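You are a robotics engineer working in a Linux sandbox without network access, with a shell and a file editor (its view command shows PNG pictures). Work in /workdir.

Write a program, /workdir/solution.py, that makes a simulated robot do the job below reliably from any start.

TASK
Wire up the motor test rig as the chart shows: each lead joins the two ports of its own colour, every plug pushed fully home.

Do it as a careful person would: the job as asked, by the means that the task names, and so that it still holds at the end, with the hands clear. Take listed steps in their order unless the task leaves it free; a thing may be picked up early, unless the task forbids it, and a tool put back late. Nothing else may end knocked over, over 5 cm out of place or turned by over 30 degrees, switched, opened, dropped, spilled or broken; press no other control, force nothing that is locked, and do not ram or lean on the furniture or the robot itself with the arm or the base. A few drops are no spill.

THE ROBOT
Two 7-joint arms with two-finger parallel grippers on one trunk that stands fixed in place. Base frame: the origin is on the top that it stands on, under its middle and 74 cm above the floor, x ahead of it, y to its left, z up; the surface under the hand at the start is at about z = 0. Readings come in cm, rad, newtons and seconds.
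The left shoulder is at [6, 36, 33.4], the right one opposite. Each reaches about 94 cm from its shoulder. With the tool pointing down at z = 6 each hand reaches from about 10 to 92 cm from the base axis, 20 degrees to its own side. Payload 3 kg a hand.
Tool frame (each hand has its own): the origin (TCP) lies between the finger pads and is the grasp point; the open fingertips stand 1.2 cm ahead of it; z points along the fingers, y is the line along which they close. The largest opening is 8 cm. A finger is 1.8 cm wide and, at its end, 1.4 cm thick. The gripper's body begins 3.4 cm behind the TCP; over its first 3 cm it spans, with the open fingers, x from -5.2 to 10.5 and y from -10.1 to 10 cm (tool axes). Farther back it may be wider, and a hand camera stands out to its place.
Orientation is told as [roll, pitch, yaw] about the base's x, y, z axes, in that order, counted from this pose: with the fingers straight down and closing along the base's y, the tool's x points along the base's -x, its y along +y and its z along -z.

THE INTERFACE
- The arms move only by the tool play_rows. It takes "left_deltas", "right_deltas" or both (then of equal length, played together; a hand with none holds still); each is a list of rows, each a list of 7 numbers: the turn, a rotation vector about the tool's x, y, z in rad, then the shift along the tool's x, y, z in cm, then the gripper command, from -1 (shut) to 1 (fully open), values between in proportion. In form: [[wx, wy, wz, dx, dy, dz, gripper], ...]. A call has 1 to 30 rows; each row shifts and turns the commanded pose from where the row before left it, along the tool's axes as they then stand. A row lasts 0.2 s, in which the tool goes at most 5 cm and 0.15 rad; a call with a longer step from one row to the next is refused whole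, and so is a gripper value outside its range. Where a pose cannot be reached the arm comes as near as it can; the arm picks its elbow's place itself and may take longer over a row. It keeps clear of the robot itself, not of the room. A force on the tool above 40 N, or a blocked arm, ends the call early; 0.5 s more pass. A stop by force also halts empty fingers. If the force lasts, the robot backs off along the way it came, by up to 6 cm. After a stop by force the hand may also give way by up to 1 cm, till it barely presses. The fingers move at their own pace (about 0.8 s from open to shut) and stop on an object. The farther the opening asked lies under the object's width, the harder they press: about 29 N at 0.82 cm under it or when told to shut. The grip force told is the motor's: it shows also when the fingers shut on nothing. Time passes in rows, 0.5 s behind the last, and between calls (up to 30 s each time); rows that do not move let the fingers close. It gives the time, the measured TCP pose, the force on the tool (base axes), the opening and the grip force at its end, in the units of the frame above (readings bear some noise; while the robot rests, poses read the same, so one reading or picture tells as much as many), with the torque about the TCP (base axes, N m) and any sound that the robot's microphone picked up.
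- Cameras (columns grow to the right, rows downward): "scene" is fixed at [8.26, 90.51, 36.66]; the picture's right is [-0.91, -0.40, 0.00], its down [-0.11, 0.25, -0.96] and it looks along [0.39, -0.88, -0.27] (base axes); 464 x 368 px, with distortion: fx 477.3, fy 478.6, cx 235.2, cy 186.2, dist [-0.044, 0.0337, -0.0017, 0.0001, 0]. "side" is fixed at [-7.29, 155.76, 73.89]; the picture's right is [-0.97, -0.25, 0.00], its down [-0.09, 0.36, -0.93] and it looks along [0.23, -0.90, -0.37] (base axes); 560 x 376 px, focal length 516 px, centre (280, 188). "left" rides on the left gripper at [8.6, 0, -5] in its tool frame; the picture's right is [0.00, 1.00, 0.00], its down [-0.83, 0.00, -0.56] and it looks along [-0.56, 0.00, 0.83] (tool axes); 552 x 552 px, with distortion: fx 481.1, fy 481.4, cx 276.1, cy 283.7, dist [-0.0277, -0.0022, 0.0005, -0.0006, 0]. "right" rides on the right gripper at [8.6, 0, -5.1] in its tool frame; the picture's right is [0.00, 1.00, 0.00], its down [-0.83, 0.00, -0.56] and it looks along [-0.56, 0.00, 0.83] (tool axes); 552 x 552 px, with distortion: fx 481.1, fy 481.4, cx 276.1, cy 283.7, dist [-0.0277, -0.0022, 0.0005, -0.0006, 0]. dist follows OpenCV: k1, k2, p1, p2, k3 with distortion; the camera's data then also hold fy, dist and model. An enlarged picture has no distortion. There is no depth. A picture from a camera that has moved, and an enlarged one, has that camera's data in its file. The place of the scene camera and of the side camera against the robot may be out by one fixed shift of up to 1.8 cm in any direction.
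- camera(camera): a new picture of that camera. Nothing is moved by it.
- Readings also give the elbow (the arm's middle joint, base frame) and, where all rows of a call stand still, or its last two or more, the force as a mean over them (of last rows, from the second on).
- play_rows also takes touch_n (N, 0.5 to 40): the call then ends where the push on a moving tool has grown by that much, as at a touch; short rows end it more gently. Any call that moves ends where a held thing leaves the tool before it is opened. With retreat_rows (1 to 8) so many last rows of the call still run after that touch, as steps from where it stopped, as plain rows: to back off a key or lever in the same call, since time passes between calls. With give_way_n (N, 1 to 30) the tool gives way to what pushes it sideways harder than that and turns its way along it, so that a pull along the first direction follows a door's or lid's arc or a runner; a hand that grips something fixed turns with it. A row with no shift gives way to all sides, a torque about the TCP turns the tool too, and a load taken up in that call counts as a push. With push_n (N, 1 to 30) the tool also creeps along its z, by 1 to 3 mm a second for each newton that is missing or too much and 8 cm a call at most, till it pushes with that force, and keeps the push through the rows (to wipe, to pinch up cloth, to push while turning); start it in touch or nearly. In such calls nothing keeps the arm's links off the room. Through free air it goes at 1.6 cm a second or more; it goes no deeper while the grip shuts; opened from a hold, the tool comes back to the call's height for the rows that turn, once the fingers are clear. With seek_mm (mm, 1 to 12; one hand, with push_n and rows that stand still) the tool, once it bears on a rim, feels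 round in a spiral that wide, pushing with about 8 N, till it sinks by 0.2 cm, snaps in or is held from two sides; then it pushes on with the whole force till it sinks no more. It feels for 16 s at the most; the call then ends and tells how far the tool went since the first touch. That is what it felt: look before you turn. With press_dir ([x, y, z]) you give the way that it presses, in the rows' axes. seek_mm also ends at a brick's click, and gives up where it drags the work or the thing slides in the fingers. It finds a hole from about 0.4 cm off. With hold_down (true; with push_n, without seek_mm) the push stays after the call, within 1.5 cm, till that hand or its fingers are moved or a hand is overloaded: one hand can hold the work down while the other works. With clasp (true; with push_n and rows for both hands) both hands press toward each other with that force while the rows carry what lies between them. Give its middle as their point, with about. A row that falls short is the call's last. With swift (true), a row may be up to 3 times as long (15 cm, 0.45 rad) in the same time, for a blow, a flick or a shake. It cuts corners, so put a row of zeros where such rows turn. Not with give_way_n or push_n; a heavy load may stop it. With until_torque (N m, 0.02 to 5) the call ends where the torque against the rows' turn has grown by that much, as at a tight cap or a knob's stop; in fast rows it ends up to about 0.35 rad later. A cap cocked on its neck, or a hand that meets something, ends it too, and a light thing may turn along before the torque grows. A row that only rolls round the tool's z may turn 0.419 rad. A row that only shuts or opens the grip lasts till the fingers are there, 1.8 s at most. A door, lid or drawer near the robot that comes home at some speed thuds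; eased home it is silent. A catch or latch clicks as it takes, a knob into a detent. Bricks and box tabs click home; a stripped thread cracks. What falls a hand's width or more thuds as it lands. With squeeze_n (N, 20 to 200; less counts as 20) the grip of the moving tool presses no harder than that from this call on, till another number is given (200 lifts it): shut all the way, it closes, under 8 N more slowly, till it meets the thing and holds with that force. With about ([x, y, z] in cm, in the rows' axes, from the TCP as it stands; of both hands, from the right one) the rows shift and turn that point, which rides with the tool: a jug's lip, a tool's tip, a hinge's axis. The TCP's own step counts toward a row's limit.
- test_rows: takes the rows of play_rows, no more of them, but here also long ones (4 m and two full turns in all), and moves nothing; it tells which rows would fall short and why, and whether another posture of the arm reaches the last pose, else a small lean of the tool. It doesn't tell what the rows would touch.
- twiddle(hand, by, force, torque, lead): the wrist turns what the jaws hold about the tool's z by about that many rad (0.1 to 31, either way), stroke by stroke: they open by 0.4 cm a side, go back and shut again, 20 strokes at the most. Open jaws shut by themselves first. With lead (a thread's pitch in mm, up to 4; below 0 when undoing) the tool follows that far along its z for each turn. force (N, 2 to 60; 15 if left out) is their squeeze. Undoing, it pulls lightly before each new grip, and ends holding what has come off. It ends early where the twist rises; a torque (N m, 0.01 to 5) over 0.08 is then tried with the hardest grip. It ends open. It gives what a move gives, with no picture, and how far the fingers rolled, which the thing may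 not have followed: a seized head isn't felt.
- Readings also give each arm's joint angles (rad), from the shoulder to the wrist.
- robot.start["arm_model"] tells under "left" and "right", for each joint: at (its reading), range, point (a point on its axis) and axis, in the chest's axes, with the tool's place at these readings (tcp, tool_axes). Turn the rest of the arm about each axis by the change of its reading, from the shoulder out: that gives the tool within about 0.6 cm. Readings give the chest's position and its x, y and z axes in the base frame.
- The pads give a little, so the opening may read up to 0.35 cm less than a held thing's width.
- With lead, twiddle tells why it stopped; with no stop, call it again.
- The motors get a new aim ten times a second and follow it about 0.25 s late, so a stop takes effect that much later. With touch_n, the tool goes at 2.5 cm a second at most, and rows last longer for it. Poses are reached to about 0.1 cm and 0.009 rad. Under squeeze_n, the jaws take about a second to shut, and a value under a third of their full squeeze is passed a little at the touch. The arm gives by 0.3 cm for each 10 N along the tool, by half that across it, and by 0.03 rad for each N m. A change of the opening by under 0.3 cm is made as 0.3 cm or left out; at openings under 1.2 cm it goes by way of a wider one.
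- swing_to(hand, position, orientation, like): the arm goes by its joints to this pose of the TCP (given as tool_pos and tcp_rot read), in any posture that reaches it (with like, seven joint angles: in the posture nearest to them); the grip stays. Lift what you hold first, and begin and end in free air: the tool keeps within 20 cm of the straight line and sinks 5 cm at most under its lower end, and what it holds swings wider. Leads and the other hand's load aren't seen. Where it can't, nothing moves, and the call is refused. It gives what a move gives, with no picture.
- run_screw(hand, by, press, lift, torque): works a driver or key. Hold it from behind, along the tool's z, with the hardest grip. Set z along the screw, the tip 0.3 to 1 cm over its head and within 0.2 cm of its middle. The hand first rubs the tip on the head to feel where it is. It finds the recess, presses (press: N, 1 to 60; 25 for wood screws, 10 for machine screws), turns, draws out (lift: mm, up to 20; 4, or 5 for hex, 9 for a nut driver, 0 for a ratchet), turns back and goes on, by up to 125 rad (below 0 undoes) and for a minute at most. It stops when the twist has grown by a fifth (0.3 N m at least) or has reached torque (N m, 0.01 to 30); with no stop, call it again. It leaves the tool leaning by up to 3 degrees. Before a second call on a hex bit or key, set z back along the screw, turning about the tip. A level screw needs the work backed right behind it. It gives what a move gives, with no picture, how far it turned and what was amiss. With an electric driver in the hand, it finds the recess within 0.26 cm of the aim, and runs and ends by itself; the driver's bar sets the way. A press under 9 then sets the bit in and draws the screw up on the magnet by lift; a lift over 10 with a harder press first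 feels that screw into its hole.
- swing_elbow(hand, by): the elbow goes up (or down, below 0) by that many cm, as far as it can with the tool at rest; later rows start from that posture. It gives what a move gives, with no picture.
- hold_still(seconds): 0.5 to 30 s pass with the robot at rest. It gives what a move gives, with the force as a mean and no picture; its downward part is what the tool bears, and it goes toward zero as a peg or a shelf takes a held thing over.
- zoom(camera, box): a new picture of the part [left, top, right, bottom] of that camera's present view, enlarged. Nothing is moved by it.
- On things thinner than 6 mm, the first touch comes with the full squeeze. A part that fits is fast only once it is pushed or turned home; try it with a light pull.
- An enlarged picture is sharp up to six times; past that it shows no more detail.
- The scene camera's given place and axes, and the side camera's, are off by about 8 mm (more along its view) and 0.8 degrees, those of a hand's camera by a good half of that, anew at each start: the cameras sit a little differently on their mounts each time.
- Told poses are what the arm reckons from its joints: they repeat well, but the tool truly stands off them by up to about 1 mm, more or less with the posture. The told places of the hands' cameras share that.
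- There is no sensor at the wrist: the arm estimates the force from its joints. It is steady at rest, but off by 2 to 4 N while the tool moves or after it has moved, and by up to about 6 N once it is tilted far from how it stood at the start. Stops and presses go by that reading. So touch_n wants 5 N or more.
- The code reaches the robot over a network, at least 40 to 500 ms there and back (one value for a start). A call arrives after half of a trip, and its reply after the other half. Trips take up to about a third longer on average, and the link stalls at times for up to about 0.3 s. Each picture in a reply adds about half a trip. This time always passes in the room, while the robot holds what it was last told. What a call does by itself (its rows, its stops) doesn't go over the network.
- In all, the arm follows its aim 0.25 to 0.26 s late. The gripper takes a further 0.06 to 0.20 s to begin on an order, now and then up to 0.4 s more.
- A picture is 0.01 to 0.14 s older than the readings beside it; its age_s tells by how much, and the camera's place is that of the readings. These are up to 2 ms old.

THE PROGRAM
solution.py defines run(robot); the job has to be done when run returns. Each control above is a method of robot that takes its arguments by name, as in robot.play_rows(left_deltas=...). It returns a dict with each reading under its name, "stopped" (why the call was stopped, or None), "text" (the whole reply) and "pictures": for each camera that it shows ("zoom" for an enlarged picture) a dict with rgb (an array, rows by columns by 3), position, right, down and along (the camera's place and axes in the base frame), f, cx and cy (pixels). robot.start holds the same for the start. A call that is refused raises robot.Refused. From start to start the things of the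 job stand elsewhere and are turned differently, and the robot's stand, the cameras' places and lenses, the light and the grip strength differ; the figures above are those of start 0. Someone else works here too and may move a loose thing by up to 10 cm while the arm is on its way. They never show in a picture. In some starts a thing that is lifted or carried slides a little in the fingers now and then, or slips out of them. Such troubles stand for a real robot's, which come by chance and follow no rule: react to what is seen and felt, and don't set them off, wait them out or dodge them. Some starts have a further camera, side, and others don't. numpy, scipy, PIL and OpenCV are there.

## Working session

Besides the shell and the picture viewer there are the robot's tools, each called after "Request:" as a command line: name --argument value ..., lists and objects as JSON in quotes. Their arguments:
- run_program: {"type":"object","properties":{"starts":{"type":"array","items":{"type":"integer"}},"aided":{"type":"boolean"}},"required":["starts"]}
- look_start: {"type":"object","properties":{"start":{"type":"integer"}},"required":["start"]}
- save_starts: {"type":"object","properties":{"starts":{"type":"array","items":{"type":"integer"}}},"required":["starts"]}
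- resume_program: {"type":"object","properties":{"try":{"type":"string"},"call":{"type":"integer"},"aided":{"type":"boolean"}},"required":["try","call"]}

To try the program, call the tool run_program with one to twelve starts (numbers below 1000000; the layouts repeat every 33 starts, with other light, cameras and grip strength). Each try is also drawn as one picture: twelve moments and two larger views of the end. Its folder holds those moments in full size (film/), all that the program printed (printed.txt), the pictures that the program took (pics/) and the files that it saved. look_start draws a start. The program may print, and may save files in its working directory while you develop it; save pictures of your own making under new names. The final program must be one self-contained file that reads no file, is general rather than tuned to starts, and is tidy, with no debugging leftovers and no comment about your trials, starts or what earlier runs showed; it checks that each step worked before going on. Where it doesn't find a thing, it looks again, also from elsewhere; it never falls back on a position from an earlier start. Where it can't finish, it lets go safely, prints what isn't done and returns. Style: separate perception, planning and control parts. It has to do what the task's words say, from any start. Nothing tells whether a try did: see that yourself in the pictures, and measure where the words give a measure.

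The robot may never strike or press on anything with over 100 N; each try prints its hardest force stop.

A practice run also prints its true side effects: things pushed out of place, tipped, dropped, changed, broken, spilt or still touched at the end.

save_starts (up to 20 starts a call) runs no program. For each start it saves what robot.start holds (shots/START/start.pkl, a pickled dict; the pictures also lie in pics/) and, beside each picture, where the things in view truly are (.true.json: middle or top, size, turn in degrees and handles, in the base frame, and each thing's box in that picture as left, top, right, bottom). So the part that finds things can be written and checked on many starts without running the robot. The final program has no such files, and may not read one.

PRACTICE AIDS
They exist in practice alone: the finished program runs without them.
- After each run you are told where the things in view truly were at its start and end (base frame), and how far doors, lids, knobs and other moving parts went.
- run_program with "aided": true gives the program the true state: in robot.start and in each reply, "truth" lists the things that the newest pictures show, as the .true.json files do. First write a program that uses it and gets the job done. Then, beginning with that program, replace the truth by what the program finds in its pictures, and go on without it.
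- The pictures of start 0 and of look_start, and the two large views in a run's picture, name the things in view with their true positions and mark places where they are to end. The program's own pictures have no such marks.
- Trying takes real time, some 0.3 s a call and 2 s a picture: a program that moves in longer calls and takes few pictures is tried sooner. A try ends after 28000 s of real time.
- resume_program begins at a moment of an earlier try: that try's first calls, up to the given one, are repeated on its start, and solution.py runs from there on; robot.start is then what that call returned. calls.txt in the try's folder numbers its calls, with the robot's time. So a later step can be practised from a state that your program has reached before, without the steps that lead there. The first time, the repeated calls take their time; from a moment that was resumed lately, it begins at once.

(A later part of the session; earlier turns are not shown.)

```bash
cd /workdir && cat src/a_geometry.py src/b_things.py src/c_vision.py src/d1_rig.py
```

```text
import contextlib
import itertools
from collections import namedtuple

import cv2
import numpy as np
from scipy.optimize import least_squares
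from scipy.spatial.transform import Rotation

# =============================================================================
# Geometry (cm, rad; a pose is a 4 x 4 matrix, and most helpers take stacks)
# =============================================================================

DEG = np.pi / 180
UP = np.array([0.0, 0.0, 1.0])
TOOL_DOWN = np.diag([-1.0, 1.0, -1.0])
HANDS = ("left", "right")


class Trouble(Exception):
    """A step did not work out; the job decides how to go on."""


class NoGrasp(Trouble):
    """A lead lies so that no plug of it can be taken; plug is the pose of one, if one was found."""

    def __init__(self, reason, plug=None):
        super().__init__(reason)
        self.plug = plug


def other(hand):
    return "left" if hand == "right" else "right"


def ranked(options):
    """The options that will do, the cheapest first."""
    return sorted((option for option in options if np.isfinite(option[0])), key=lambda option: option[0])


def unit(v):
    v = np.asarray(v, float)
    return v / np.maximum(np.linalg.norm(v, axis=-1, keepdims=True), 1e-9)


def length(v):
    return np.linalg.norm(v, axis=-1)


def flat(angle):
    """The level unit vector at this angle from the base's x."""
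    return np.array([np.cos(angle), np.sin(angle), 0.0])


def make_pose(position=(0, 0, 0), axes=np.eye(3)):
    pose = np.eye(4)
    pose[:3, :3], pose[:3, 3] = axes, position
    return pose


def small_pose(values):
    return make_pose(values[:3], Rotation.from_rotvec(values[3:]).as_matrix())


def turn(axis, angle):
    return make_pose(axes=Rotation.from_euler(axis, angle).as_matrix())


def tool_pose(position, yaw, pitch=0.0, roll=0.0):
    """Yaw 0 has the hand's camera toward the robot; pitch over 0 lifts the camera."""
    return make_pose(position, Rotation.from_euler("xyz", [roll, pitch, yaw]).as_matrix() @ TOOL_DOWN)


def shifted(pose, by):
    pose = np.array(pose)
    pose[..., :3, 3] += by
    return pose


def tilted(pose, spin):
    """The pose turned where it stands, by a rotation vector in the base frame."""
    return make_pose(pose[:3, 3], Rotation.from_rotvec(spin).as_matrix() @ pose[:3, :3])


def backed(pose, by):
    """The pose drawn back along its own z."""
    return shifted(pose, -by * pose[..., :3, 2])


def apply(pose, points):
    return np.asarray(points, float) @ np.swapaxes(pose[..., :3, :3], -1, -2) + (
        pose[..., None, :3, 3] if np.ndim(points) > 1 else pose[..., :3, 3])


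def inverse(pose):
    return np.linalg.inv(pose)


def angle_between(a, b):
    return np.arccos(np.clip(((a[..., :3, :3] * b[..., :3, :3]).sum((-1, -2)) - 1) / 2, -1, 1))


def straight(a, b, step, turn_step=0.1):
    """Poses from a (left out) to b, on a line and about one axis."""
    spin = Rotation.from_matrix(b[:3, :3] @ a[:3, :3].T).as_rotvec()
    shift = b[:3, 3] - a[:3, 3]
    count = int(np.ceil(max(length(shift) / step, length(spin) / turn_step, 1e-3)))
    return np.array([make_pose(a[:3, 3] + s * shift, Rotation.from_rotvec(s * spin).as_matrix() @ a[:3, :3])
                     for s in np.arange(1, count + 1) / count])


def chained(corners, step):
    """Poses from the first corner (left out) straight through all the others."""
    return np.concatenate([straight(a, b, step) for a, b in zip(corners, corners[1:])])


def box_distance(points, low, high):
    """Signed distance from points to an axis-parallel box."""
    outside = np.maximum(np.subtract(low, points), np.subtract(points, high))
    return length(np.maximum(outside, 0)) + np.minimum(outside.max(-1), 0)
# =============================================================================
# The things of the job
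# =============================================================================

FINGERTIP, PAD = 1.2, 1.8
CABLE_LENGTH = 22.0
DISC_RADIUS = 1.07
BLADE_WIDTH, BLADE_THICKNESS = 0.8, 0.25
COLOURS = ("blue", "yellow", "orange", "white", "red", "black")     # so each lead leans over filled ports

# The ports' usual colours and their places on the rig, whose origin lies on the table.
PORTS = [("blue", (2.82, -5.94, 2.65)), ("yellow", (0, -5.94, 2.65)), ("orange", (-2.82, -5.94, 2.65)),
         ("blue", (2.82, 0, 2.65)), ("yellow", (0, 0, 2.65)), ("orange", (-2.82, 0, 2.65)),
         ("black", (2.11, 6.65, 2.65)), ("red", (-1.52, 6.65, 2.65)), ("white", (-4.84, 3.33, 2.65)),
         ("white", (-10.37, 3.02, 2.15)), ("red", (-8.57, 12.88, 2.96)), ("black", (-8.57, 15.29, 2.96))]
PORT_PLACES = np.array([place for _, place in PORTS])

# Low and high corners of the rig's parts.
RIG_PLATE = ((-12.7, -12.2, 0), (5.2, 17.8, 0.5))
RIG_PARTS = [((-4.2, -7.2, 0), (4.2, -4.7, 2.65)),      # motor terminals
             ((-3.0, -11.4, 0), (4.1, -7.2, 4.1)),      # motor
             ((-3.2, -11.8, 0), (-2.7, -7.2, 4.5)),     # its mount
             ((-4.7, -10.2, 1.6), (-3.2, -8.5, 3.3)),   # its pinion
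             ((-4.3, -1.2, 0), (4.2, 7.9, 2.65)),       # controller
             ((-5.9, 1.5, 0), (-4.2, 5.1, 2.65)),       # its signal socket
             ((-2.4, 1.5, 0), (3.8, 5.2, 3.8)),         # its heat sink
             ((-11.6, 1.8, 0), (-8.9, 6.1, 2.15)),      # receiver
             ((-10.4, 11.6, 0), (3.9, 16.7, 3.1))]      # battery

CHART_WIDTH, CHART_HEIGHT, CHART_DEPTH, CHART_LEAN = 42.0, 26.5, 19.5, 25 * DEG


class PlugShape:
    """A plug's measures back from its tip. Its frame lies at the tip, with z along the pin
    and x along the wide side of a flat blade. It turns about its middle, or where fingers have it in the hold."""

    def __init__(self, colour, hold=None):
        self.colour, self.keyed = colour, colour == "white"
        self.pin_colour = "black" if self.keyed else "brass"
        self.pin, self.radius = (0.92, 0.6) if self.keyed else (1.38, 0.55)
        self.pin_radius = 0.125 if self.keyed else 0.2
        self.shoulder = self.pin + 2.47
        self.middle = (self.pin + self.shoulder) / 2
        self.neck = self.shoulder + 0.43
        self.end = self.neck + 0.43
        self.pivot = self.middle if hold is None else (hold[2, 3] - FINGERTIP + self.shoulder) / 2

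    @staticmethod
    def points(poses, *behind):
        return apply(poses, [(0, 0, -s) for s in behind])

    def centre(self, poses):
        return apply(poses, (0, 0, -self.middle))

    def nudge(self, values):
        """A shift along the plug's x, y and z, and a turn about x, y and maybe z through the pivot."""
        pivot = make_pose((0, 0, -self.pivot))
        return pivot @ small_pose(np.r_[values, 0][:6]) @ inverse(pivot)


def seated_pose(rig, port, shape):
    """A plug that is home in the port, its blade along the rig's y."""
    return rig @ make_pose(PORT_PLACES[port] - shape.pin * UP, np.array([(0, 1, 0), (1, 0, 0), (0, 0, -1)]))
# =============================================================================
# Perception
# =============================================================================

class View:
    """A picture with its camera. mount corrects the told place of a hand's camera, and
    balls (centres, radii) are parts of the robot that may be in the way. It shows about span cm across."""

    def __init__(self, picture, mount=np.eye(4), balls=((), ()), palette=None, span=42):
        axes = np.column_stack([picture["right"], picture["down"], picture["along"]])
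        self.told = make_pose(picture["position"], Rotation.from_matrix(axes).as_matrix())
        self.pose = self.told @ mount
        self.image = np.ascontiguousarray(picture["rgb"], np.float32)
        self.focal = np.array([picture["f"], picture.get("fy", picture["f"])])
        self.centre = np.array([picture["cx"], picture["cy"]])
        self.dist = picture.get("dist", (0, 0, 0, 0, 0))
        self.depth = self.ball_depths(self.local(np.reshape(balls[0], (-1, 3))), np.array(balls[1]))
        self.depth[:2] = self.depth[-2:] = self.depth[:, :2] = self.depth[:, -2:] = 0
        self.shares = palette.shares(self.image, span) if palette else {}

    @property
    def place(self):
        return self.pose[:3, 3]

    def local(self, points):
        return (np.asarray(points, float) - self.place) @ self.pose[:3, :3]

    def ball_depths(self, centres, radii):
        """For each pixel, the depth of the nearest ball that covers it."""
        size = self.image.shape[1::-1]
        pixels = np.stack(np.meshgrid(*(np.arange(1.5, n, 4) for n in size)), -1)
        rays = unit(np.dstack([(pixels - self.centre) / self.focal, np.ones(pixels.shape[:2])]))
        along = rays @ centres.T
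        covered = (along > 0) & (along ** 2 > (centres ** 2).sum(1) - radii ** 2)
        depths = np.min(np.where(covered, centres[:, 2], 1e3), -1, initial=1e3)
        return cv2.resize(np.float32(depths), size, interpolation=cv2.INTER_NEAREST)

    def scale(self, point):
        """Pixels to the cm at the point."""
        return self.focal[0] / max(self.local(point)[2], 1)

    def project(self, points):
        local = self.local(points)
        depth = np.maximum(local[..., 2], 1e-3)
        x, y = local[..., 0] / depth, local[..., 1] / depth
        k1, k2, p1, p2, k3 = self.dist
        r2 = np.minimum(x * x + y * y, 1.5)
        radial = 1 + r2 * (k1 + r2 * (k2 + r2 * k3))
        bent = np.stack([x * radial + 2 * p1 * x * y + p2 * (r2 + 2 * x * x),
                         y * radial + 2 * p2 * x * y + p1 * (r2 + 2 * y * y)], -1)
        return np.clip(bent * self.focal + self.centre, -1e4, 1e4)

    def shows(self, points):
        """Whether the points lie in the picture, and not behind the robot."""
        depth = self.local(points)[..., 2]
        return (depth > 1) & (depth < self.sample(points, self.depth))

    def sample(self, points, image=None):
        """The picture's (or another image's) values where the points appear."""
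        return lookup(self.image if image is None else image, self.project(points))


def lookup(image, pixels):
    places = np.asarray(pixels, np.float32).reshape(-1, 2)
    padded = np.resize(places, (len(places) // 512 + 1, 512, 2))
    values = cv2.remap(image, padded, None, cv2.INTER_LINEAR, borderMode=cv2.BORDER_REPLICATE)
    return values.reshape(-1, *image.shape[2:])[:len(places)].reshape(np.shape(pixels)[:-1] + image.shape[2:])


def ring(radius, count=40):
    return radius * np.array([flat(angle) for angle in np.arange(count) * 2 * np.pi / count])


def grid(low, high, step, height):
    """Points on a level plane; x grows with the rows and y with the columns."""
    x, y = np.meshgrid(*map(np.arange, low[:2], high[:2], np.broadcast_to(step, 2)), indexing="ij")
    return np.stack([x, y, np.full_like(x, height, float)], -1)
def find_rig(view):
    """The rig's rough pose from the pattern of its ports, or None."""
    step, height = 0.1, PORT_PLACES[4, 2]
    points = grid(view.place - 30, view.place + 30, step, height)
    brightness = np.log(view.sample(points).max(-1) + 15)
    rims = np.zeros(brightness.shape, np.float32)
    for inner, outer in zip(ring((DISC_RADIUS - 0.13) / step, 16), ring((DISC_RADIUS + 0.2) / step, 16)):
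        rims += np.clip(moved(brightness, inner) - moved(brightness, outer), -0.2, 0.35) / (16 * 0.35)
    rims = cv2.dilate(rims * view.shows(points), np.ones((7, 7)))[::2, ::2]
    score, pose = best_placing(rims, points[::2, ::2], PORT_PLACES, np.ones(len(PORTS)), np.arange(-180, 180, 2))
    return pose if score > 0.45 else None


def find_chart(floor):
    """The pose of the chart's foot, where the bare table ends in a straight edge, or None."""
    half = CHART_WIDTH / 2
    edge, beyond = np.linspace(1 - half, half - 1, 20), [s * (half + d) for s in (-1, 1) for d in (1, 2, 3, 4)]
    spots = [(-0.5, y, 0) for y in edge] + [(0.5, y, 0) for y in edge] + [(0.7, y, 0) for y in beyond]
    weights = np.r_[np.ones(20), -np.ones(20), np.ones(8)]
    bare = cv2.blur((2 * floor.shares["table"] - 1) * floor.seen, (2, 2))[::2, ::2]
    score, pose = best_placing(bare, floor.points[::2, ::2], spots, weights, np.arange(-30, 31))
    return pose if score > 0.55 else None


def best_placing(image, points, spots, weights, degrees):
    """The score and the pose on the table at which the spots meet the image's highest weighted mean."""
    step, best = points[1, 0, 0] - points[0, 0, 0], (-np.inf, None)
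    for pose in (turn("z", yaw * DEG) for yaw in degrees):
        score = sum(w * moved(image, spot / step) for w, spot in zip(weights, apply(pose, spots))) / len(weights)
        score = cv2.blur(score, (2, 2))
        if score.max() > best[0]:
            best = (score.max(), shifted(pose, points.reshape(-1, 3)[score.argmax()] * (1, 1, 0)))
    return best


def moved(image, by):
    """The image in which each pixel holds the value found `by` (rows, columns) away."""
    return cv2.warpAffine(image, np.float32([[1, 0, -by[1]], [0, 1, -by[0]]]), image.shape[::-1])


def locate_discs(view, places, reach, least=0.7):
    """The middles of the ports' discs, which lie off their places by about one common shift
    within reach; NaN where less than the least share of a disc's rim is seen."""
    brightness = cv2.GaussianBlur(view.image.max(-1), (0, 0), 0.7)

    def snap(middles, reach, step):
        shifts = grid((-reach, -reach), (reach, reach), step, 0).reshape(-1, 1, 1, 3)
        inner, outer = (view.sample(shifts + middles[:, None] + ring(DISC_RADIUS + d, 12), brightness)
                        for d in (-0.12, 0.15))
        return middles + shifts[np.clip(np.log((inner + 15) / (outer + 15)), -0.2, 0.3).sum((1, 2)).argmax(), 0]

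    rays, radii = ring(1.0), DISC_RADIUS + np.linspace(-0.16, 0.16, 33)
    terms = np.column_stack([rays[:, :2], np.ones(len(rays))])
    discs = []
    for place in snap(places, reach, 0.13):
        place = snap(place[None], 0.42, 0.07)[0]
        for _ in range(2):
            drop = -np.gradient(view.sample(place + rays[:, None] * radii[:, None], brightness), axis=1)
            drop = np.maximum(drop - 0.5 * drop.max(1, keepdims=True), 0) + 1e-9
            fit, misses = robust_fit(terms, drop @ radii / drop.sum(1), 0.015)
            place = place + (*fit[:2], 0)
        good = np.mean(np.abs(misses) < 0.035) > least and view.shows(place + 1.2 * rays).all()
        discs.append(place if good else np.full(3, np.nan))
    return np.array(discs)


def robust_fit(terms, values, scale):
    """Linear least squares that heeds outliers little: the factors and what is left over."""
    weights = np.ones(len(values))
    for widening in (8, 4, 2, 1, 1, 1):
        factors = np.linalg.lstsq(terms * weights[:, None], values * weights, rcond=None)[0]
        misses = values - terms @ factors
        weights = (1 + (misses / (scale * widening)) ** 2) ** -0.5
    return factors, misses


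def calibrate(views, rig):
    """The camera's mount and the rig's pose that fit the ports in all views of one hand."""
    spread = np.array([0.5, 0.5, 0.5, 0.012, 0.012, 0.012, 2, 2, 0.05, 1e-3, 1e-3, 0.05])
    values = np.zeros(12)

    def places(x):
        for view in views:
            view.pose = view.told @ small_pose(x[:6])
        return apply(rig @ small_pose(x[6:]), PORT_PLACES)

    def misfit(x):
        ports = places(x)
        errors = [view.project(ports[seen]) - pixels for view, (seen, pixels) in zip(views, sightings)]
        return np.r_[np.concatenate(errors).ravel() / 3, x / spread]

    for reach in (2.6, 0.26):
        ports, sightings = places(values), []
        for view in views:
            discs = locate_discs(view, ports, reach)
            seen = np.isfinite(discs[:, 0])
            seen &= seen.sum() >= 5
            sightings.append((seen, view.project(discs[seen])))
        if sum(seen.any() for seen, _ in sightings) < 3:
            raise Trouble("too few ports were seen")
        fit = least_squares(misfit, values, x_scale=spread, loss="soft_l1", f_scale=0.7)
        values = fit.x
    places(values)
    return small_pose(values[:6]), rig @ small_pose(values[6:])


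def hole_contrast(view, rig, port, keyed):
    """How much darker a port's hole looks than its rim, in most directions; about 0 where a plug hides it."""
    rays = ring(1.0, 16)
    inner, outer = (rays * size for size in (((0.05, 0.25, 0), (0.3, 0.68, 0)) if keyed else (0.08, 0.26)))
    middles = PORT_PLACES[port] + grid((-0.1, -0.1), (0.11, 0.11), 0.033, 0).reshape(-1, 1, 3)
    hole, rim = (view.sample(apply(rig, middles + spots)).max(-1) for spots in (inner, outer))
    return np.quantile(np.log((rim + 10) / (hole + 10)), 0.2, axis=1).max() * view.shows(apply(rig, PORT_PLACES[port]))
```

```bash
cd /workdir && cat src/d2_colours.py src/d3_plugs.py
```

```text
def chroma(rgb):
    """log(R/G) and log(B/G), which shade and brightness leave nearly alone."""
    logs = np.log(rgb + 8)
    return logs[..., ::2] - logs[..., 1:2]


def lightness(rgb):
    return np.log(rgb + 8).mean(-1)


def soft_step(x):
    return 0.5 + 0.5 * np.tanh(x)


def surroundings(image, span):
    """The median over some 3.5 cm around each pixel of an image that is span cm across."""
    cells = cv2.resize(np.float32(image), (max(round(span / 0.7), 5),) * 2, interpolation=cv2.INTER_AREA)
    return cv2.resize(cv2.medianBlur(cells, 5), image.shape[::-1])


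class Palette:
    """How one camera shows colours, gauged on the rig's grey plate and on the table around it."""

    HUES = {"red": (0.89, -0.11), "orange": (0.53, -0.71), "yellow": (0.09, -0.94), "blue": (-0.32, 0.68)}

    def __init__(self, view, rig):
        plate = view.sample(apply(rig, grid((-10, -10), (-6, 0), 0.5, RIG_PLATE[1][2]).reshape(-1, 3)))
        around = apply(rig, grid((-24, -20), (5, 26), 0.7, 0).reshape(-1, 3))
        table = view.sample(around[view.shows(around) & (box_distance(apply(inverse(rig), around), *RIG_PLATE) > 1)])
        self.grey = np.median(chroma(plate), 0)
        self.tints = {"grey": np.zeros(2), "table": np.median(chroma(table), 0) - self.grey, **self.HUES}
        self.level = np.median(lightness(table))

    def port_colour(self, view, place):
        face = np.median(view.sample(place + ring(0.62)), 0)
        name = min(["grey", *self.HUES], key=lambda name: length(chroma(face) - self.grey - self.tints[name]))
        if name == "grey":
            return "white" if lightness(face) > self.level else "black"
        return name

    def shares(self, image, span):
        """For each colour, how far each pixel has it (0 to 1). On a light grey, white has to be lighter still."""
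        image = cv2.GaussianBlur(image, (0, 0), 0.7)
        tint = chroma(image) - self.grey.astype(np.float32)
        clipped = soft_step((image - 245) / 5)
        fits = {}
        for name, centre in self.tints.items():
            strength = np.clip(tint @ unit(centre) / length(centre), 0.7, 1.5) if name in self.HUES else np.float32(1)
            misses = tint - strength[..., None] * np.float32(centre)
            misses[..., 0] += clipped[..., 0] * np.clip(-misses[..., 0], 0, 0.25)
            misses[..., 1] *= 1 - 0.4 * clipped[..., 1] * (misses[..., 1] > 0)
            fits[name] = 1 / (0.006 + (misses ** 2).sum(-1, dtype=np.float32)) ** 2
        total = sum(fits.values())
        shares = {name: fit / total for name, fit in fits.items()}
        light = lightness(image) - self.level
        nearby = [cv2.GaussianBlur(cv2.resize(a, (24, 24), interpolation=cv2.INTER_AREA), (0, 0), 1.5)
                  for a in (light * shares["table"], shares["table"] + 0.03)]
        light -= cv2.resize(nearby[0] / nearby[1], light.shape[::-1])
        white = shares["grey"] * soft_step((light + 0.05) / 0.25)
        outshone = soft_step((surroundings(light, span) + 0.13 - light) / 0.07)
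        shares["white"] = white * (1 - outshone * np.minimum(2 * surroundings(white, span), 1))
        dark = shares["table"] * soft_step((-0.55 - light) / 0.15)
        shares["black"] = shares["grey"] * soft_step((-0.3 - light) / 0.25) + dark
        shares["table"] -= dark
        shares["brass"] = shares["yellow"] + shares["orange"]
        return {name: np.float32(share) for name, share in shares.items()}


class Floor:
    """A map of the colours on the table, as they were last seen."""

    STEP = 0.2

    def __init__(self):
        self.points = grid((-6, -54), (70, 50), self.STEP, 0.2)
        self.seen = np.zeros(self.points.shape[:2], np.float32)
        self.shares = {name: 0 * self.seen for name in ("table", *COLOURS)}

    def take_in(self, view, room):
        shown = view.shows(self.points)
        points = self.points[shown]
        self.seen[shown] = 1
        beyond_rig = room.rig_distance(points) > 0.6
        for name, share in self.shares.items():
            share[shown] = view.sample(points, view.shares[name]) * (beyond_rig | (name not in ("black", "white")))

    def forget(self, colour):
        self.shares[colour][:] = 0

    def cover(self):
        """Maps of what the leads cover, and of what their plugs do."""
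        leads = sum(self.shares[colour] for colour in COLOURS)
        return leads, cv2.morphologyEx(leads, cv2.MORPH_OPEN, np.ones((3, 3)))

    def crowding(self, colour):
        """A map of how near the other leads lie (0 to 1); what was never seen counts half."""
        leads = np.float32(sum(self.shares[name] for name in COLOURS if name != colour) > 0.55)
        leads = cv2.morphologyEx(leads, cv2.MORPH_OPEN, np.ones((2, 1))) + cv2.morphologyEx(
            leads, cv2.MORPH_OPEN, np.ones((1, 2)))
        gaps = self.STEP * cv2.distanceTransform(np.uint8(leads == 0), cv2.DIST_L2, 3)
        return np.maximum(np.clip((3.5 - gaps) / 2, 0, 1), 0.5 - 0.5 * self.seen)

    def strands(self, colour):
        """Places where a lead runs straight for a while, and the angle at which it runs."""
        share, yaws = self.shares[colour], np.arange(0, 180, 10) * DEG
        places = self.points[(share > 0.6) & (cv2.blur(share, (2, 2)) > 0.5)]
        strip = grid((-1.2, -0.9), (1.21, 0.91), 0.3, 0)
        profiles = np.array([self.sample(places[:, None, None] + apply(turn("z", yaw), strip), share).mean(1)
                             for yaw in yaws]).reshape(len(yaws), len(places), strip.shape[1])
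        scores = profiles @ np.array([-1, -0.2, 0.1, 1, 0.1, -0.2, -1])
        strands = []
        for i in np.argsort(-scores.max(0)):
            if scores[:, i].max() > 0.6 and all(length(places[i] - place) > 1.2 for place, _ in strands):
                strands.append((places[i], yaws[scores[:, i].argmax()]))
        return strands

    def sample(self, points, image):
        return lookup(image, (points - self.points[0, 0])[..., 1::-1] / self.STEP)

    def curl(self, shape, plug):
        """The level direction, square to a lying plug, in which the rest of its lead lies."""
        ahead = unit(plug[:3, 2] * (1, 1, 0))
        aside = np.cross(UP, ahead)
        spots = grid((-13, 1.2), (0, 6), 0.2, 0).reshape(-1, 3)
        sides = [self.sample(plug[:3, 3] + spots[:, :1] * ahead + side * spots[:, 1:2] * aside,
                             self.shares[shape.colour]).mean() for side in (1, -1)]
        return aside if sides[0] > sides[1] else -aside
def lying_poses(middles, yaws, shape, slopes=0.0):
    """Plug poses with the body's middle at these places; the pin points along the yaw."""
    yaws, slopes = np.broadcast_arrays(yaws, slopes)
    poses = np.tile(np.eye(4), (len(yaws), 1, 1))
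    poses[:, :3, :3] = Rotation.from_euler("yz", np.column_stack([-90 * DEG - slopes, yaws + np.pi])).as_matrix()
    poses[:, :3, 3] = middles + shape.middle * poses[:, :3, 2]
    return poses


def plug_scores(view, shape, poses):
    """How much the picture looks like a plug at each pose (1 at best), and how much of it is in view."""
    tips, axes = poses[:, None, :3, 3], poses[:, None, :3, 2]
    across = unit(np.cross(axes, tips - view.place))

    def share(colour, stations, widths, peak=False):
        aside = np.array([side * w for w in widths for side in (-1, 1)])[:, None]
        points = (tips - np.reshape(stations, (-1, 1)) * axes)[:, :, None] + aside * across[:, None]
        seen = view.shows(points)
        values = view.sample(points, view.shares[colour]) * seen
        if peak:
            return values.max(2).mean(1)
        return values.sum((1, 2)) / (seen.sum((1, 2)) + 0.5)

    colour, r = shape.colour, shape.radius
    stations = np.linspace(shape.pin + 0.2, shape.shoulder - 0.15, 5)
    body = share(colour, stations, (0.12, r - 0.17))
    pin = share(shape.pin_colour, np.linspace(0.15, shape.pin - 0.3, 3), (0.1,), peak=True)
    cable = share(colour, shape.end + np.array([0.1, 0.8, 1.2]), (0.08, 0.3), peak=True)
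    flanks = share(colour, stations, (r + 0.22, r + 0.45))
    ends = share(colour, (shape.pin - 0.7, shape.pin - 0.4, shape.neck + 0.15, shape.end), (r,))
    ahead = share(colour, (-0.4, -0.8), (0.08, 0.3), peak=True)
    score = body * (0.62 + 0.2 * pin + 0.18 * cable) - 0.7 * flanks - 0.35 * ends - 0.12 * ahead
    return score, view.shows(tips - stations[:, None] * axes).mean(1)


def polish(score, start, spread, random, rounds=5, count=120):
    """Climb from start to the values that score best, by ever narrower random trials."""
    best = np.array(start, float)
    for narrowing in 0.55 ** np.arange(rounds):
        trials = best + np.vstack([0 * best, random.normal(0, narrowing, (count, len(best))) * spread])
        scores = score(trials)
        best = trials[scores.argmax()]
    return best, scores.max()


def find_plugs(view, shape, room, least=0.5):
    """(score, pose) of the plugs of one colour that lie in view, the best first."""
    points = grid(view.place - 32, view.place + 32, 0.2, 0)
    points[..., 2] = room.floor_height(points) + shape.radius
    share = view.sample(points, view.shares[shape.colour]) * view.shows(points)
    blobs = cv2.GaussianBlur(share, (0, 0), 1.5) - cv2.GaussianBlur(share, (0, 0), 6)
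    ridge = (blobs > 0.25) & (blobs > cv2.dilate(blobs, np.ones((3, 3))) - 0.04)
    middles = points[ridge][np.argsort(-blobs[ridge])]
    middles = middles[room.in_sight(middles, view.place)][:1000]
    yaws = np.arange(0, 360, 15) * DEG
    scores = np.array([plug_scores(view, shape, lying_poses(middles, np.full(len(middles), yaw), shape))[0]
                       for yaw in yaws]).reshape(len(yaws), -1) if len(middles) else np.zeros((1, 1))
    random, found = np.random.default_rng(0), []
    while scores.max() > 0.6 * least and len(found) < 6:
        yaw, index = np.unravel_index(scores.argmax(), scores.shape)
        middle = middles[index]
        scores[:, length(middles - middle) < 1.0] = 0

        def poses(x):
            return lying_poses(middle + x[:, :3], x[:, 3], shape)

        x, score = max((polish(lambda x: np.prod(plug_scores(view, shape, poses(x)), 0),
                               (0, 0, 0, yaws[yaw] + half), (0.2, 0.2, 0, 0.1), random) for half in (0, np.pi)),
                       key=lambda result: result[1])
        found.append((score, poses(x[None])[0]))
    return distinct([(score, pose) for score, pose in found if score > least], shape)


def distinct(found, shape):
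    """The best of each cluster of (score, pose), the best first."""
    kept = []
    for score, pose in sorted(found, key=lambda plug: -plug[0]):
        if all(length(shape.centre(pose) - shape.centre(near)) > 1.1 for _, near in kept):
            kept.append((score, pose))
    return kept


def outline(view, pose, corners, spacing=0.08):
    """Points (in the plug's frame) on the outline of a convex part, with the outline's outward normals."""
    pixels = view.project(apply(pose, corners))
    hull = cv2.convexHull(np.float32(pixels), returnPoints=False)[:, 0]
    hull = np.r_[hull, hull[0]]
    sides = np.diff(pixels[hull], axis=0)
    way = np.r_[0, np.cumsum(length(sides))]
    marks = np.arange(0, way[-1], spacing * view.scale(pose[:3, 3]))
    normals = unit(sides[np.searchsorted(way, marks, "right") - 1, ::-1] * (1, -1))
    return np.column_stack([np.interp(marks, way, corners[hull, i]) for i in range(3)]), normals


def plug_edges(view, shape, pose, bladed):
    """For each of the plug's parts: the points of its outline, their normals, and whether it is the blade."""
    def turned(*rings):
        return np.concatenate([ring(radius, 8 if bladed else 32) - behind * UP for behind, radius in rings])

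    def before(behind, corners):
        points, normals = outline(view, pose, corners)
        return points[-points[:, 2] < behind], normals[-points[:, 2] < behind], False

    face, eye = (shape.pin, shape.radius), apply(inverse(pose), view.place)
    yield before(shape.neck - 0.05, turned(face, (shape.shoulder, shape.radius), (shape.neck, 0.25)))
    if unit(eye)[2] > 0.25:
        yield before(shape.neck, turned(face))
    if not shape.keyed:
        yield before(shape.pin - 0.35, turned((0.05, 0.13), (0.2, 0.2), (shape.pin, 0.2)))
    elif bladed:
        for corners in blade_faces(shape, eye):
            points, normals = outline(view, pose, corners, 0.05)
            to_face = (shape.pin + points[:, 2:]) / (points[:, 2:] - eye[2])
            hidden = length((points + to_face * (eye - points))[:, :2]) < shape.radius + 0.05
            free = ~(hidden & (eye[2] < -shape.pin)) & (points[:, 2] > 0.08 - shape.pin)
            yield points[free], normals[free], True


def blade_faces(shape, eye):
    """The corners of those faces of a blade that are well seen from a place in the plug's frame."""
    signs, middle = np.array(list(itertools.product((-1, 1), repeat=3))), -shape.pin / 2 * UP
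    corners = middle + signs * (BLADE_WIDTH, BLADE_THICKNESS, shape.pin) / 2
    return [corners[signs[:, axis] * facing > 0] for axis, facing in enumerate(unit(eye - middle))
            if abs(facing) > 0.05 and (axis < 2 or facing > 0)]


def edge_strengths(view, pixels, width, from_dark):
    """How clearly the colour changes, or turns lighter, at each of the pixels, which run in rows (0 to 1)."""
    profiles = np.pad(np.log(lookup(view.image, pixels) + 8), ((0, 0), (width, width), (0, 0)), "edge")
    sums = np.cumsum(profiles, 1)
    steps = (sums[:, 2 * width:] + sums[:, :-2 * width] - 2 * sums[:, width:-width]) / (0.55 * width)
    return np.tanh(length(np.maximum(steps, 0) if from_dark else steps))


def edge_terms(view, shape, pose, reach, freedoms):
    """For points on the plug's outline: how a small move of the plug shifts them outward, their normals,
    and how far out the picture has the edge (cm; NaN where it has none)."""
    scale, offsets, rows = view.scale(shape.centre(pose)), np.linspace(-1, 1, 41) * (reach + 0.06), []
    spacing = offsets[1] - offsets[0]
    for points, normals, is_blade in plug_edges(view, shape, pose, freedoms == 6):
        shown = view.shows(apply(pose, points))
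        points, normals = points[shown], normals[shown]
        pixels = view.project(apply(pose, points))
        steps = edge_strengths(view, pixels[:, None] + normals[:, None] * offsets[:, None] * scale,
                               max(int((0.07 if freedoms == 6 else 0.11) / spacing), 3), is_blade)
        at = np.clip((steps - 0.2 * np.abs(offsets) / reach).argmax(1), 1, len(offsets) - 2)
        before, peak, after = (np.take_along_axis(steps, at[:, None] + d, 1)[:, 0] for d in (-1, 0, 1))
        fraction = np.clip((before - after) / np.minimum(2 * (before + after - 2 * peak), -1e-6), -0.5, 0.5)
        found = np.where(peak > 0.35, offsets[at] + (fraction + 0.5) * spacing, np.nan)
        moves = [view.project(apply(pose @ shape.nudge(0.01 * axis), points)) - pixels for axis in np.eye(freedoms)]
        rows.append(((np.array(moves) * normals).sum(-1).T / (0.01 * scale), normals, found))
    return [np.concatenate(column) for column in zip(*rows)]


def fit_outline(views, doubts, shape, guess, spread, first=0.0, reaches=(0.45, 0.35, 0.22, 0.15, 0.12)):
    """Lay the plug's outline on the pictures. doubts tells by how much each view may be shifted (cm), and
    spread by how much the guess may be off (as in PlugShape.nudge; a sixth value brings in the blade).
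    Gives the pose and, for each view, by how much the outline's points miss their edges."""
    count = len(spread)
    values = np.r_[first + np.zeros(count), np.zeros(3 * len(views))]
    spread = np.r_[spread, np.ravel([(doubt, doubt, 0.03) for doubt in doubts])]
    for reach in reaches:
        terms, misses, pose = [], [], guess @ shape.nudge(values[:count])
        for view, at in zip(views, itertools.count(count, 3)):
            slide = values[at:at + 2] @ view.pose[:3, :2].T
            moves, normals, found = edge_terms(view, shape, shifted(pose, slide), reach, count)
            terms.append(np.pad(moves, ((0, 0), (0, 3 * len(views)))))
            terms[-1][:, at:at + 3] = np.column_stack([normals, np.ones(len(normals))])
            misses.append(found - values[at + 2])
        valid = np.isfinite(np.concatenate(misses))
        all_terms, all_misses = np.concatenate(terms)[valid], np.concatenate(misses)[valid]
        change = np.zeros(len(values))
        for noise in reach * np.array([1, 0.5, 0.3, 0.2, 0.15]):
            weights = 1 / (0.05 ** 2 * (1 + ((all_misses - all_terms @ change) / noise) ** 2))
            change = np.linalg.solve(all_terms.T * weights @ all_terms + np.diag(spread ** -2.0),
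                                     all_terms.T * weights @ all_misses - values / spread ** 2)
        values += change
    misses = [np.nan_to_num(miss - term @ change, nan=1) for term, miss in zip(terms, misses)]
    return guess @ shape.nudge(values[:count]), misses


def fit_plug(*arguments):
    """Like fit_outline, but gives for each view the share of the outline that fits."""
    pose, misses = fit_outline(*arguments)
    return pose, [np.sum(np.abs(miss) < 0.045) / (len(miss) + 10) for miss in misses]


def fit_blade(views, doubts, shape, guess, spread):
    """The pose of a plug with a blade, whose roll may be any, and the share of its outline that fits."""
    def fitted(start, *steps):
        mix = (inverse(start) @ guess)[:3, :3] ** 2
        turned = np.sqrt(np.r_[mix @ np.square(spread[:3]), mix[:2, :2] @ np.square(spread[3:]), 0.05])
        pose, misses = fit_outline(views, doubts, shape, start, turned, *steps)
        hits = np.exp(-(np.concatenate(misses) / 0.025) ** 2)
        return -np.sum(hits - 0.2), pose, hits.mean()

    _, rough, _ = ranked(fitted(guess @ turn("z", roll)) for roll in np.arange(-90, 90, 15) * DEG)[0]
    return ranked(fitted(rough @ turn("z", roll), 0.0, (0.08, 0.06, 0.04))
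                  for roll in np.arange(-45, 46, 5) * DEG)[0][1:]


def squared(hold):
    """The hold turned about the plug's axis till the plug's y lies along the tool's."""
    return hold @ turn("z", np.arctan2(-hold[1, 0], hold[1, 1]))


def track_plug(view, doubt, shape, hold, spread):
    """Like fit_plug in one view, for a held plug, which may have slid; all is in the tool's frame."""
    guess = squared(hold)

    def score(trials):
        poses = np.array([guess @ shape.nudge(values) for values in trials])
        return plug_scores(view, shape, poses)[0] - 0.01 * ((trials / spread) ** 2).sum(1)

    rough, _ = polish(score, np.zeros(5), np.array(spread), np.random.default_rng(0), count=250)
    near, far = (fit_plug([view], [doubt], shape, guess, spread, first) for first in (0.0, rough))
    pose, (fit,) = far if far[1][0] > near[1][0] + 0.1 else near
    return pose @ inverse(guess) @ hold, fit


def track_blade(views, shape, hold):
    """Like fit_blade, for a held plug; of the two rolls that look alike, it keeps to the hold's."""
    seen, fit = fit_blade(views, [0.02] * len(views), shape, squared(hold), (0.25, 0.15, 0.25, 0.03, 0.15))
    return seen @ turn("z", np.pi * (seen[:3, 0] @ hold[:3, 0] < 0)), fit


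def locate_resting_plug(views, shape, guess, room):
    """A plug's pose from a view from above and others from the side, and the share of its outline
    that fits. Unless they show otherwise, it lies flat."""
    middle, yaw = shape.centre(guess), np.arctan2(guess[1, 2], guess[0, 2])
    ray, doubts = views[0].place - middle, [1e-3] + [0.05] * (len(views) - 1)
    rises, slopes = grid((-0.6, -48 * DEG), (3.5, 49 * DEG), (0.15, 6 * DEG), 0).reshape(-1, 3).T[:2]
    options = []
    for pointing in (yaw, yaw + np.pi):
        poses = lying_poses(middle + rises[:, None] * ray / ray[2], pointing, shape, slopes)
        scores = sum(plug_scores(view, shape, poses)[0] for view in views) - 0.05 * (np.abs(rises) + np.abs(slopes))
        free, fits = fit_plug(views, doubts, shape, poses[scores.argmax()], (0.3, 0.3, 0.4, 0.15, 0.15))
        centre = shape.centre(free)
        rest = room.floor_height(centre) + shape.radius
        level = lying_poses((*centre[:2], rest), [np.arctan2(free[1, 2], free[0, 2])], shape)[0]
        level, level_fits = fit_plug(views, doubts, shape, level, (0.04, 0.4, 0.4, 0.1, 0.02))
        raised = (abs(free[2, 2]) > 0.08 or centre[2] > rest + 0.2) and sum(fits) > sum(level_fits) + 0.08
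        pose, fits = (free, fits) if raised else (level, level_fits)
        likeness = sum(plug_scores(view, shape, pose[None])[0][0] for view in views)
        options.append((sum(fits) + likeness, pose, np.mean(fits)))
    return max(options, key=lambda option: option[0])[1:]


def resting_roll(views, shape, plug):
    """By how much a lying plug has to be turned about its axis to have its blade as the views show it."""
    seen, _ = fit_blade(views, [1e-3] + [0.05] * (len(views) - 1), shape, plug, (0.05, 0.05, 0.05, 0.02, 0.02))
    return np.arctan2(seen[:3, 0] @ plug[:3, 1], seen[:3, 0] @ plug[:3, 0])


class PortWatch:
    """What close views from one side after another show of a port and of the plug in it."""

    HOME = 0.1          # a plug that stands higher than this over its seat is not home

    def __init__(self, port, shape):
        self.port, self.shape = port, shape
        self.signs = 0.0        # over 0 for a plug in the port, under 0 for an open hole
        self.rises, self.weights = [], []

    def take_in(self, view, rig):
        """Measure the plug against the port's disc, which leaves out the errors of the camera's place."""
        place = apply(rig, PORT_PLACES[self.port])
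        offset = locate_discs(view, place[None], 0.2, 0.45)[0] - place
        seen = length(offset) < 0.35
        seat = shifted(seated_pose(rig, self.port, self.shape), offset if seen else np.zeros(3))
        pose, (fit,) = max((fit_plug([view], [0.01 if seen else 0.08], self.shape, shifted(seat, rise * UP),
                                     (0.02, 0.02, 0.3, 0.01, 0.01), 0.0, (0.2, 0.12, 0.1)) for rise in (0, 0.4, 0.8)),
                           key=lambda result: result[1])
        self.signs += np.clip(10 * (fit - 0.48), -1.5, 1.5)
        self.signs -= 2 * (hole_contrast(view, rig, self.port, self.shape.keyed) > 0.38)
        self.rises.append((pose - seat)[2, 3])
        self.weights.append(max(fit - 0.42, 0.01) * length(unit(view.place - place)[:2]) * (1 if seen else 0.2))

    def is_plain(self, weight):
        """Whether the port is open, or views of so much weight agree that its plug is home."""
        return self.signs < -2.4 or np.dot(self.weights, np.where(np.abs(self.rises) < self.HOME, 1, -2)) > weight

    def is_empty(self):
        return self.signs < 0

    def is_amiss(self):
        """Whether a single view gives cause to look again."""
        return self.is_empty() or self.rise() > 1.5 * self.HOME

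    def rise(self):
        order = np.argsort(self.rises)
        sums = np.cumsum(np.take(self.weights, order))
        return self.rises[order[np.searchsorted(sums, sums[-1] / 2)]]
```

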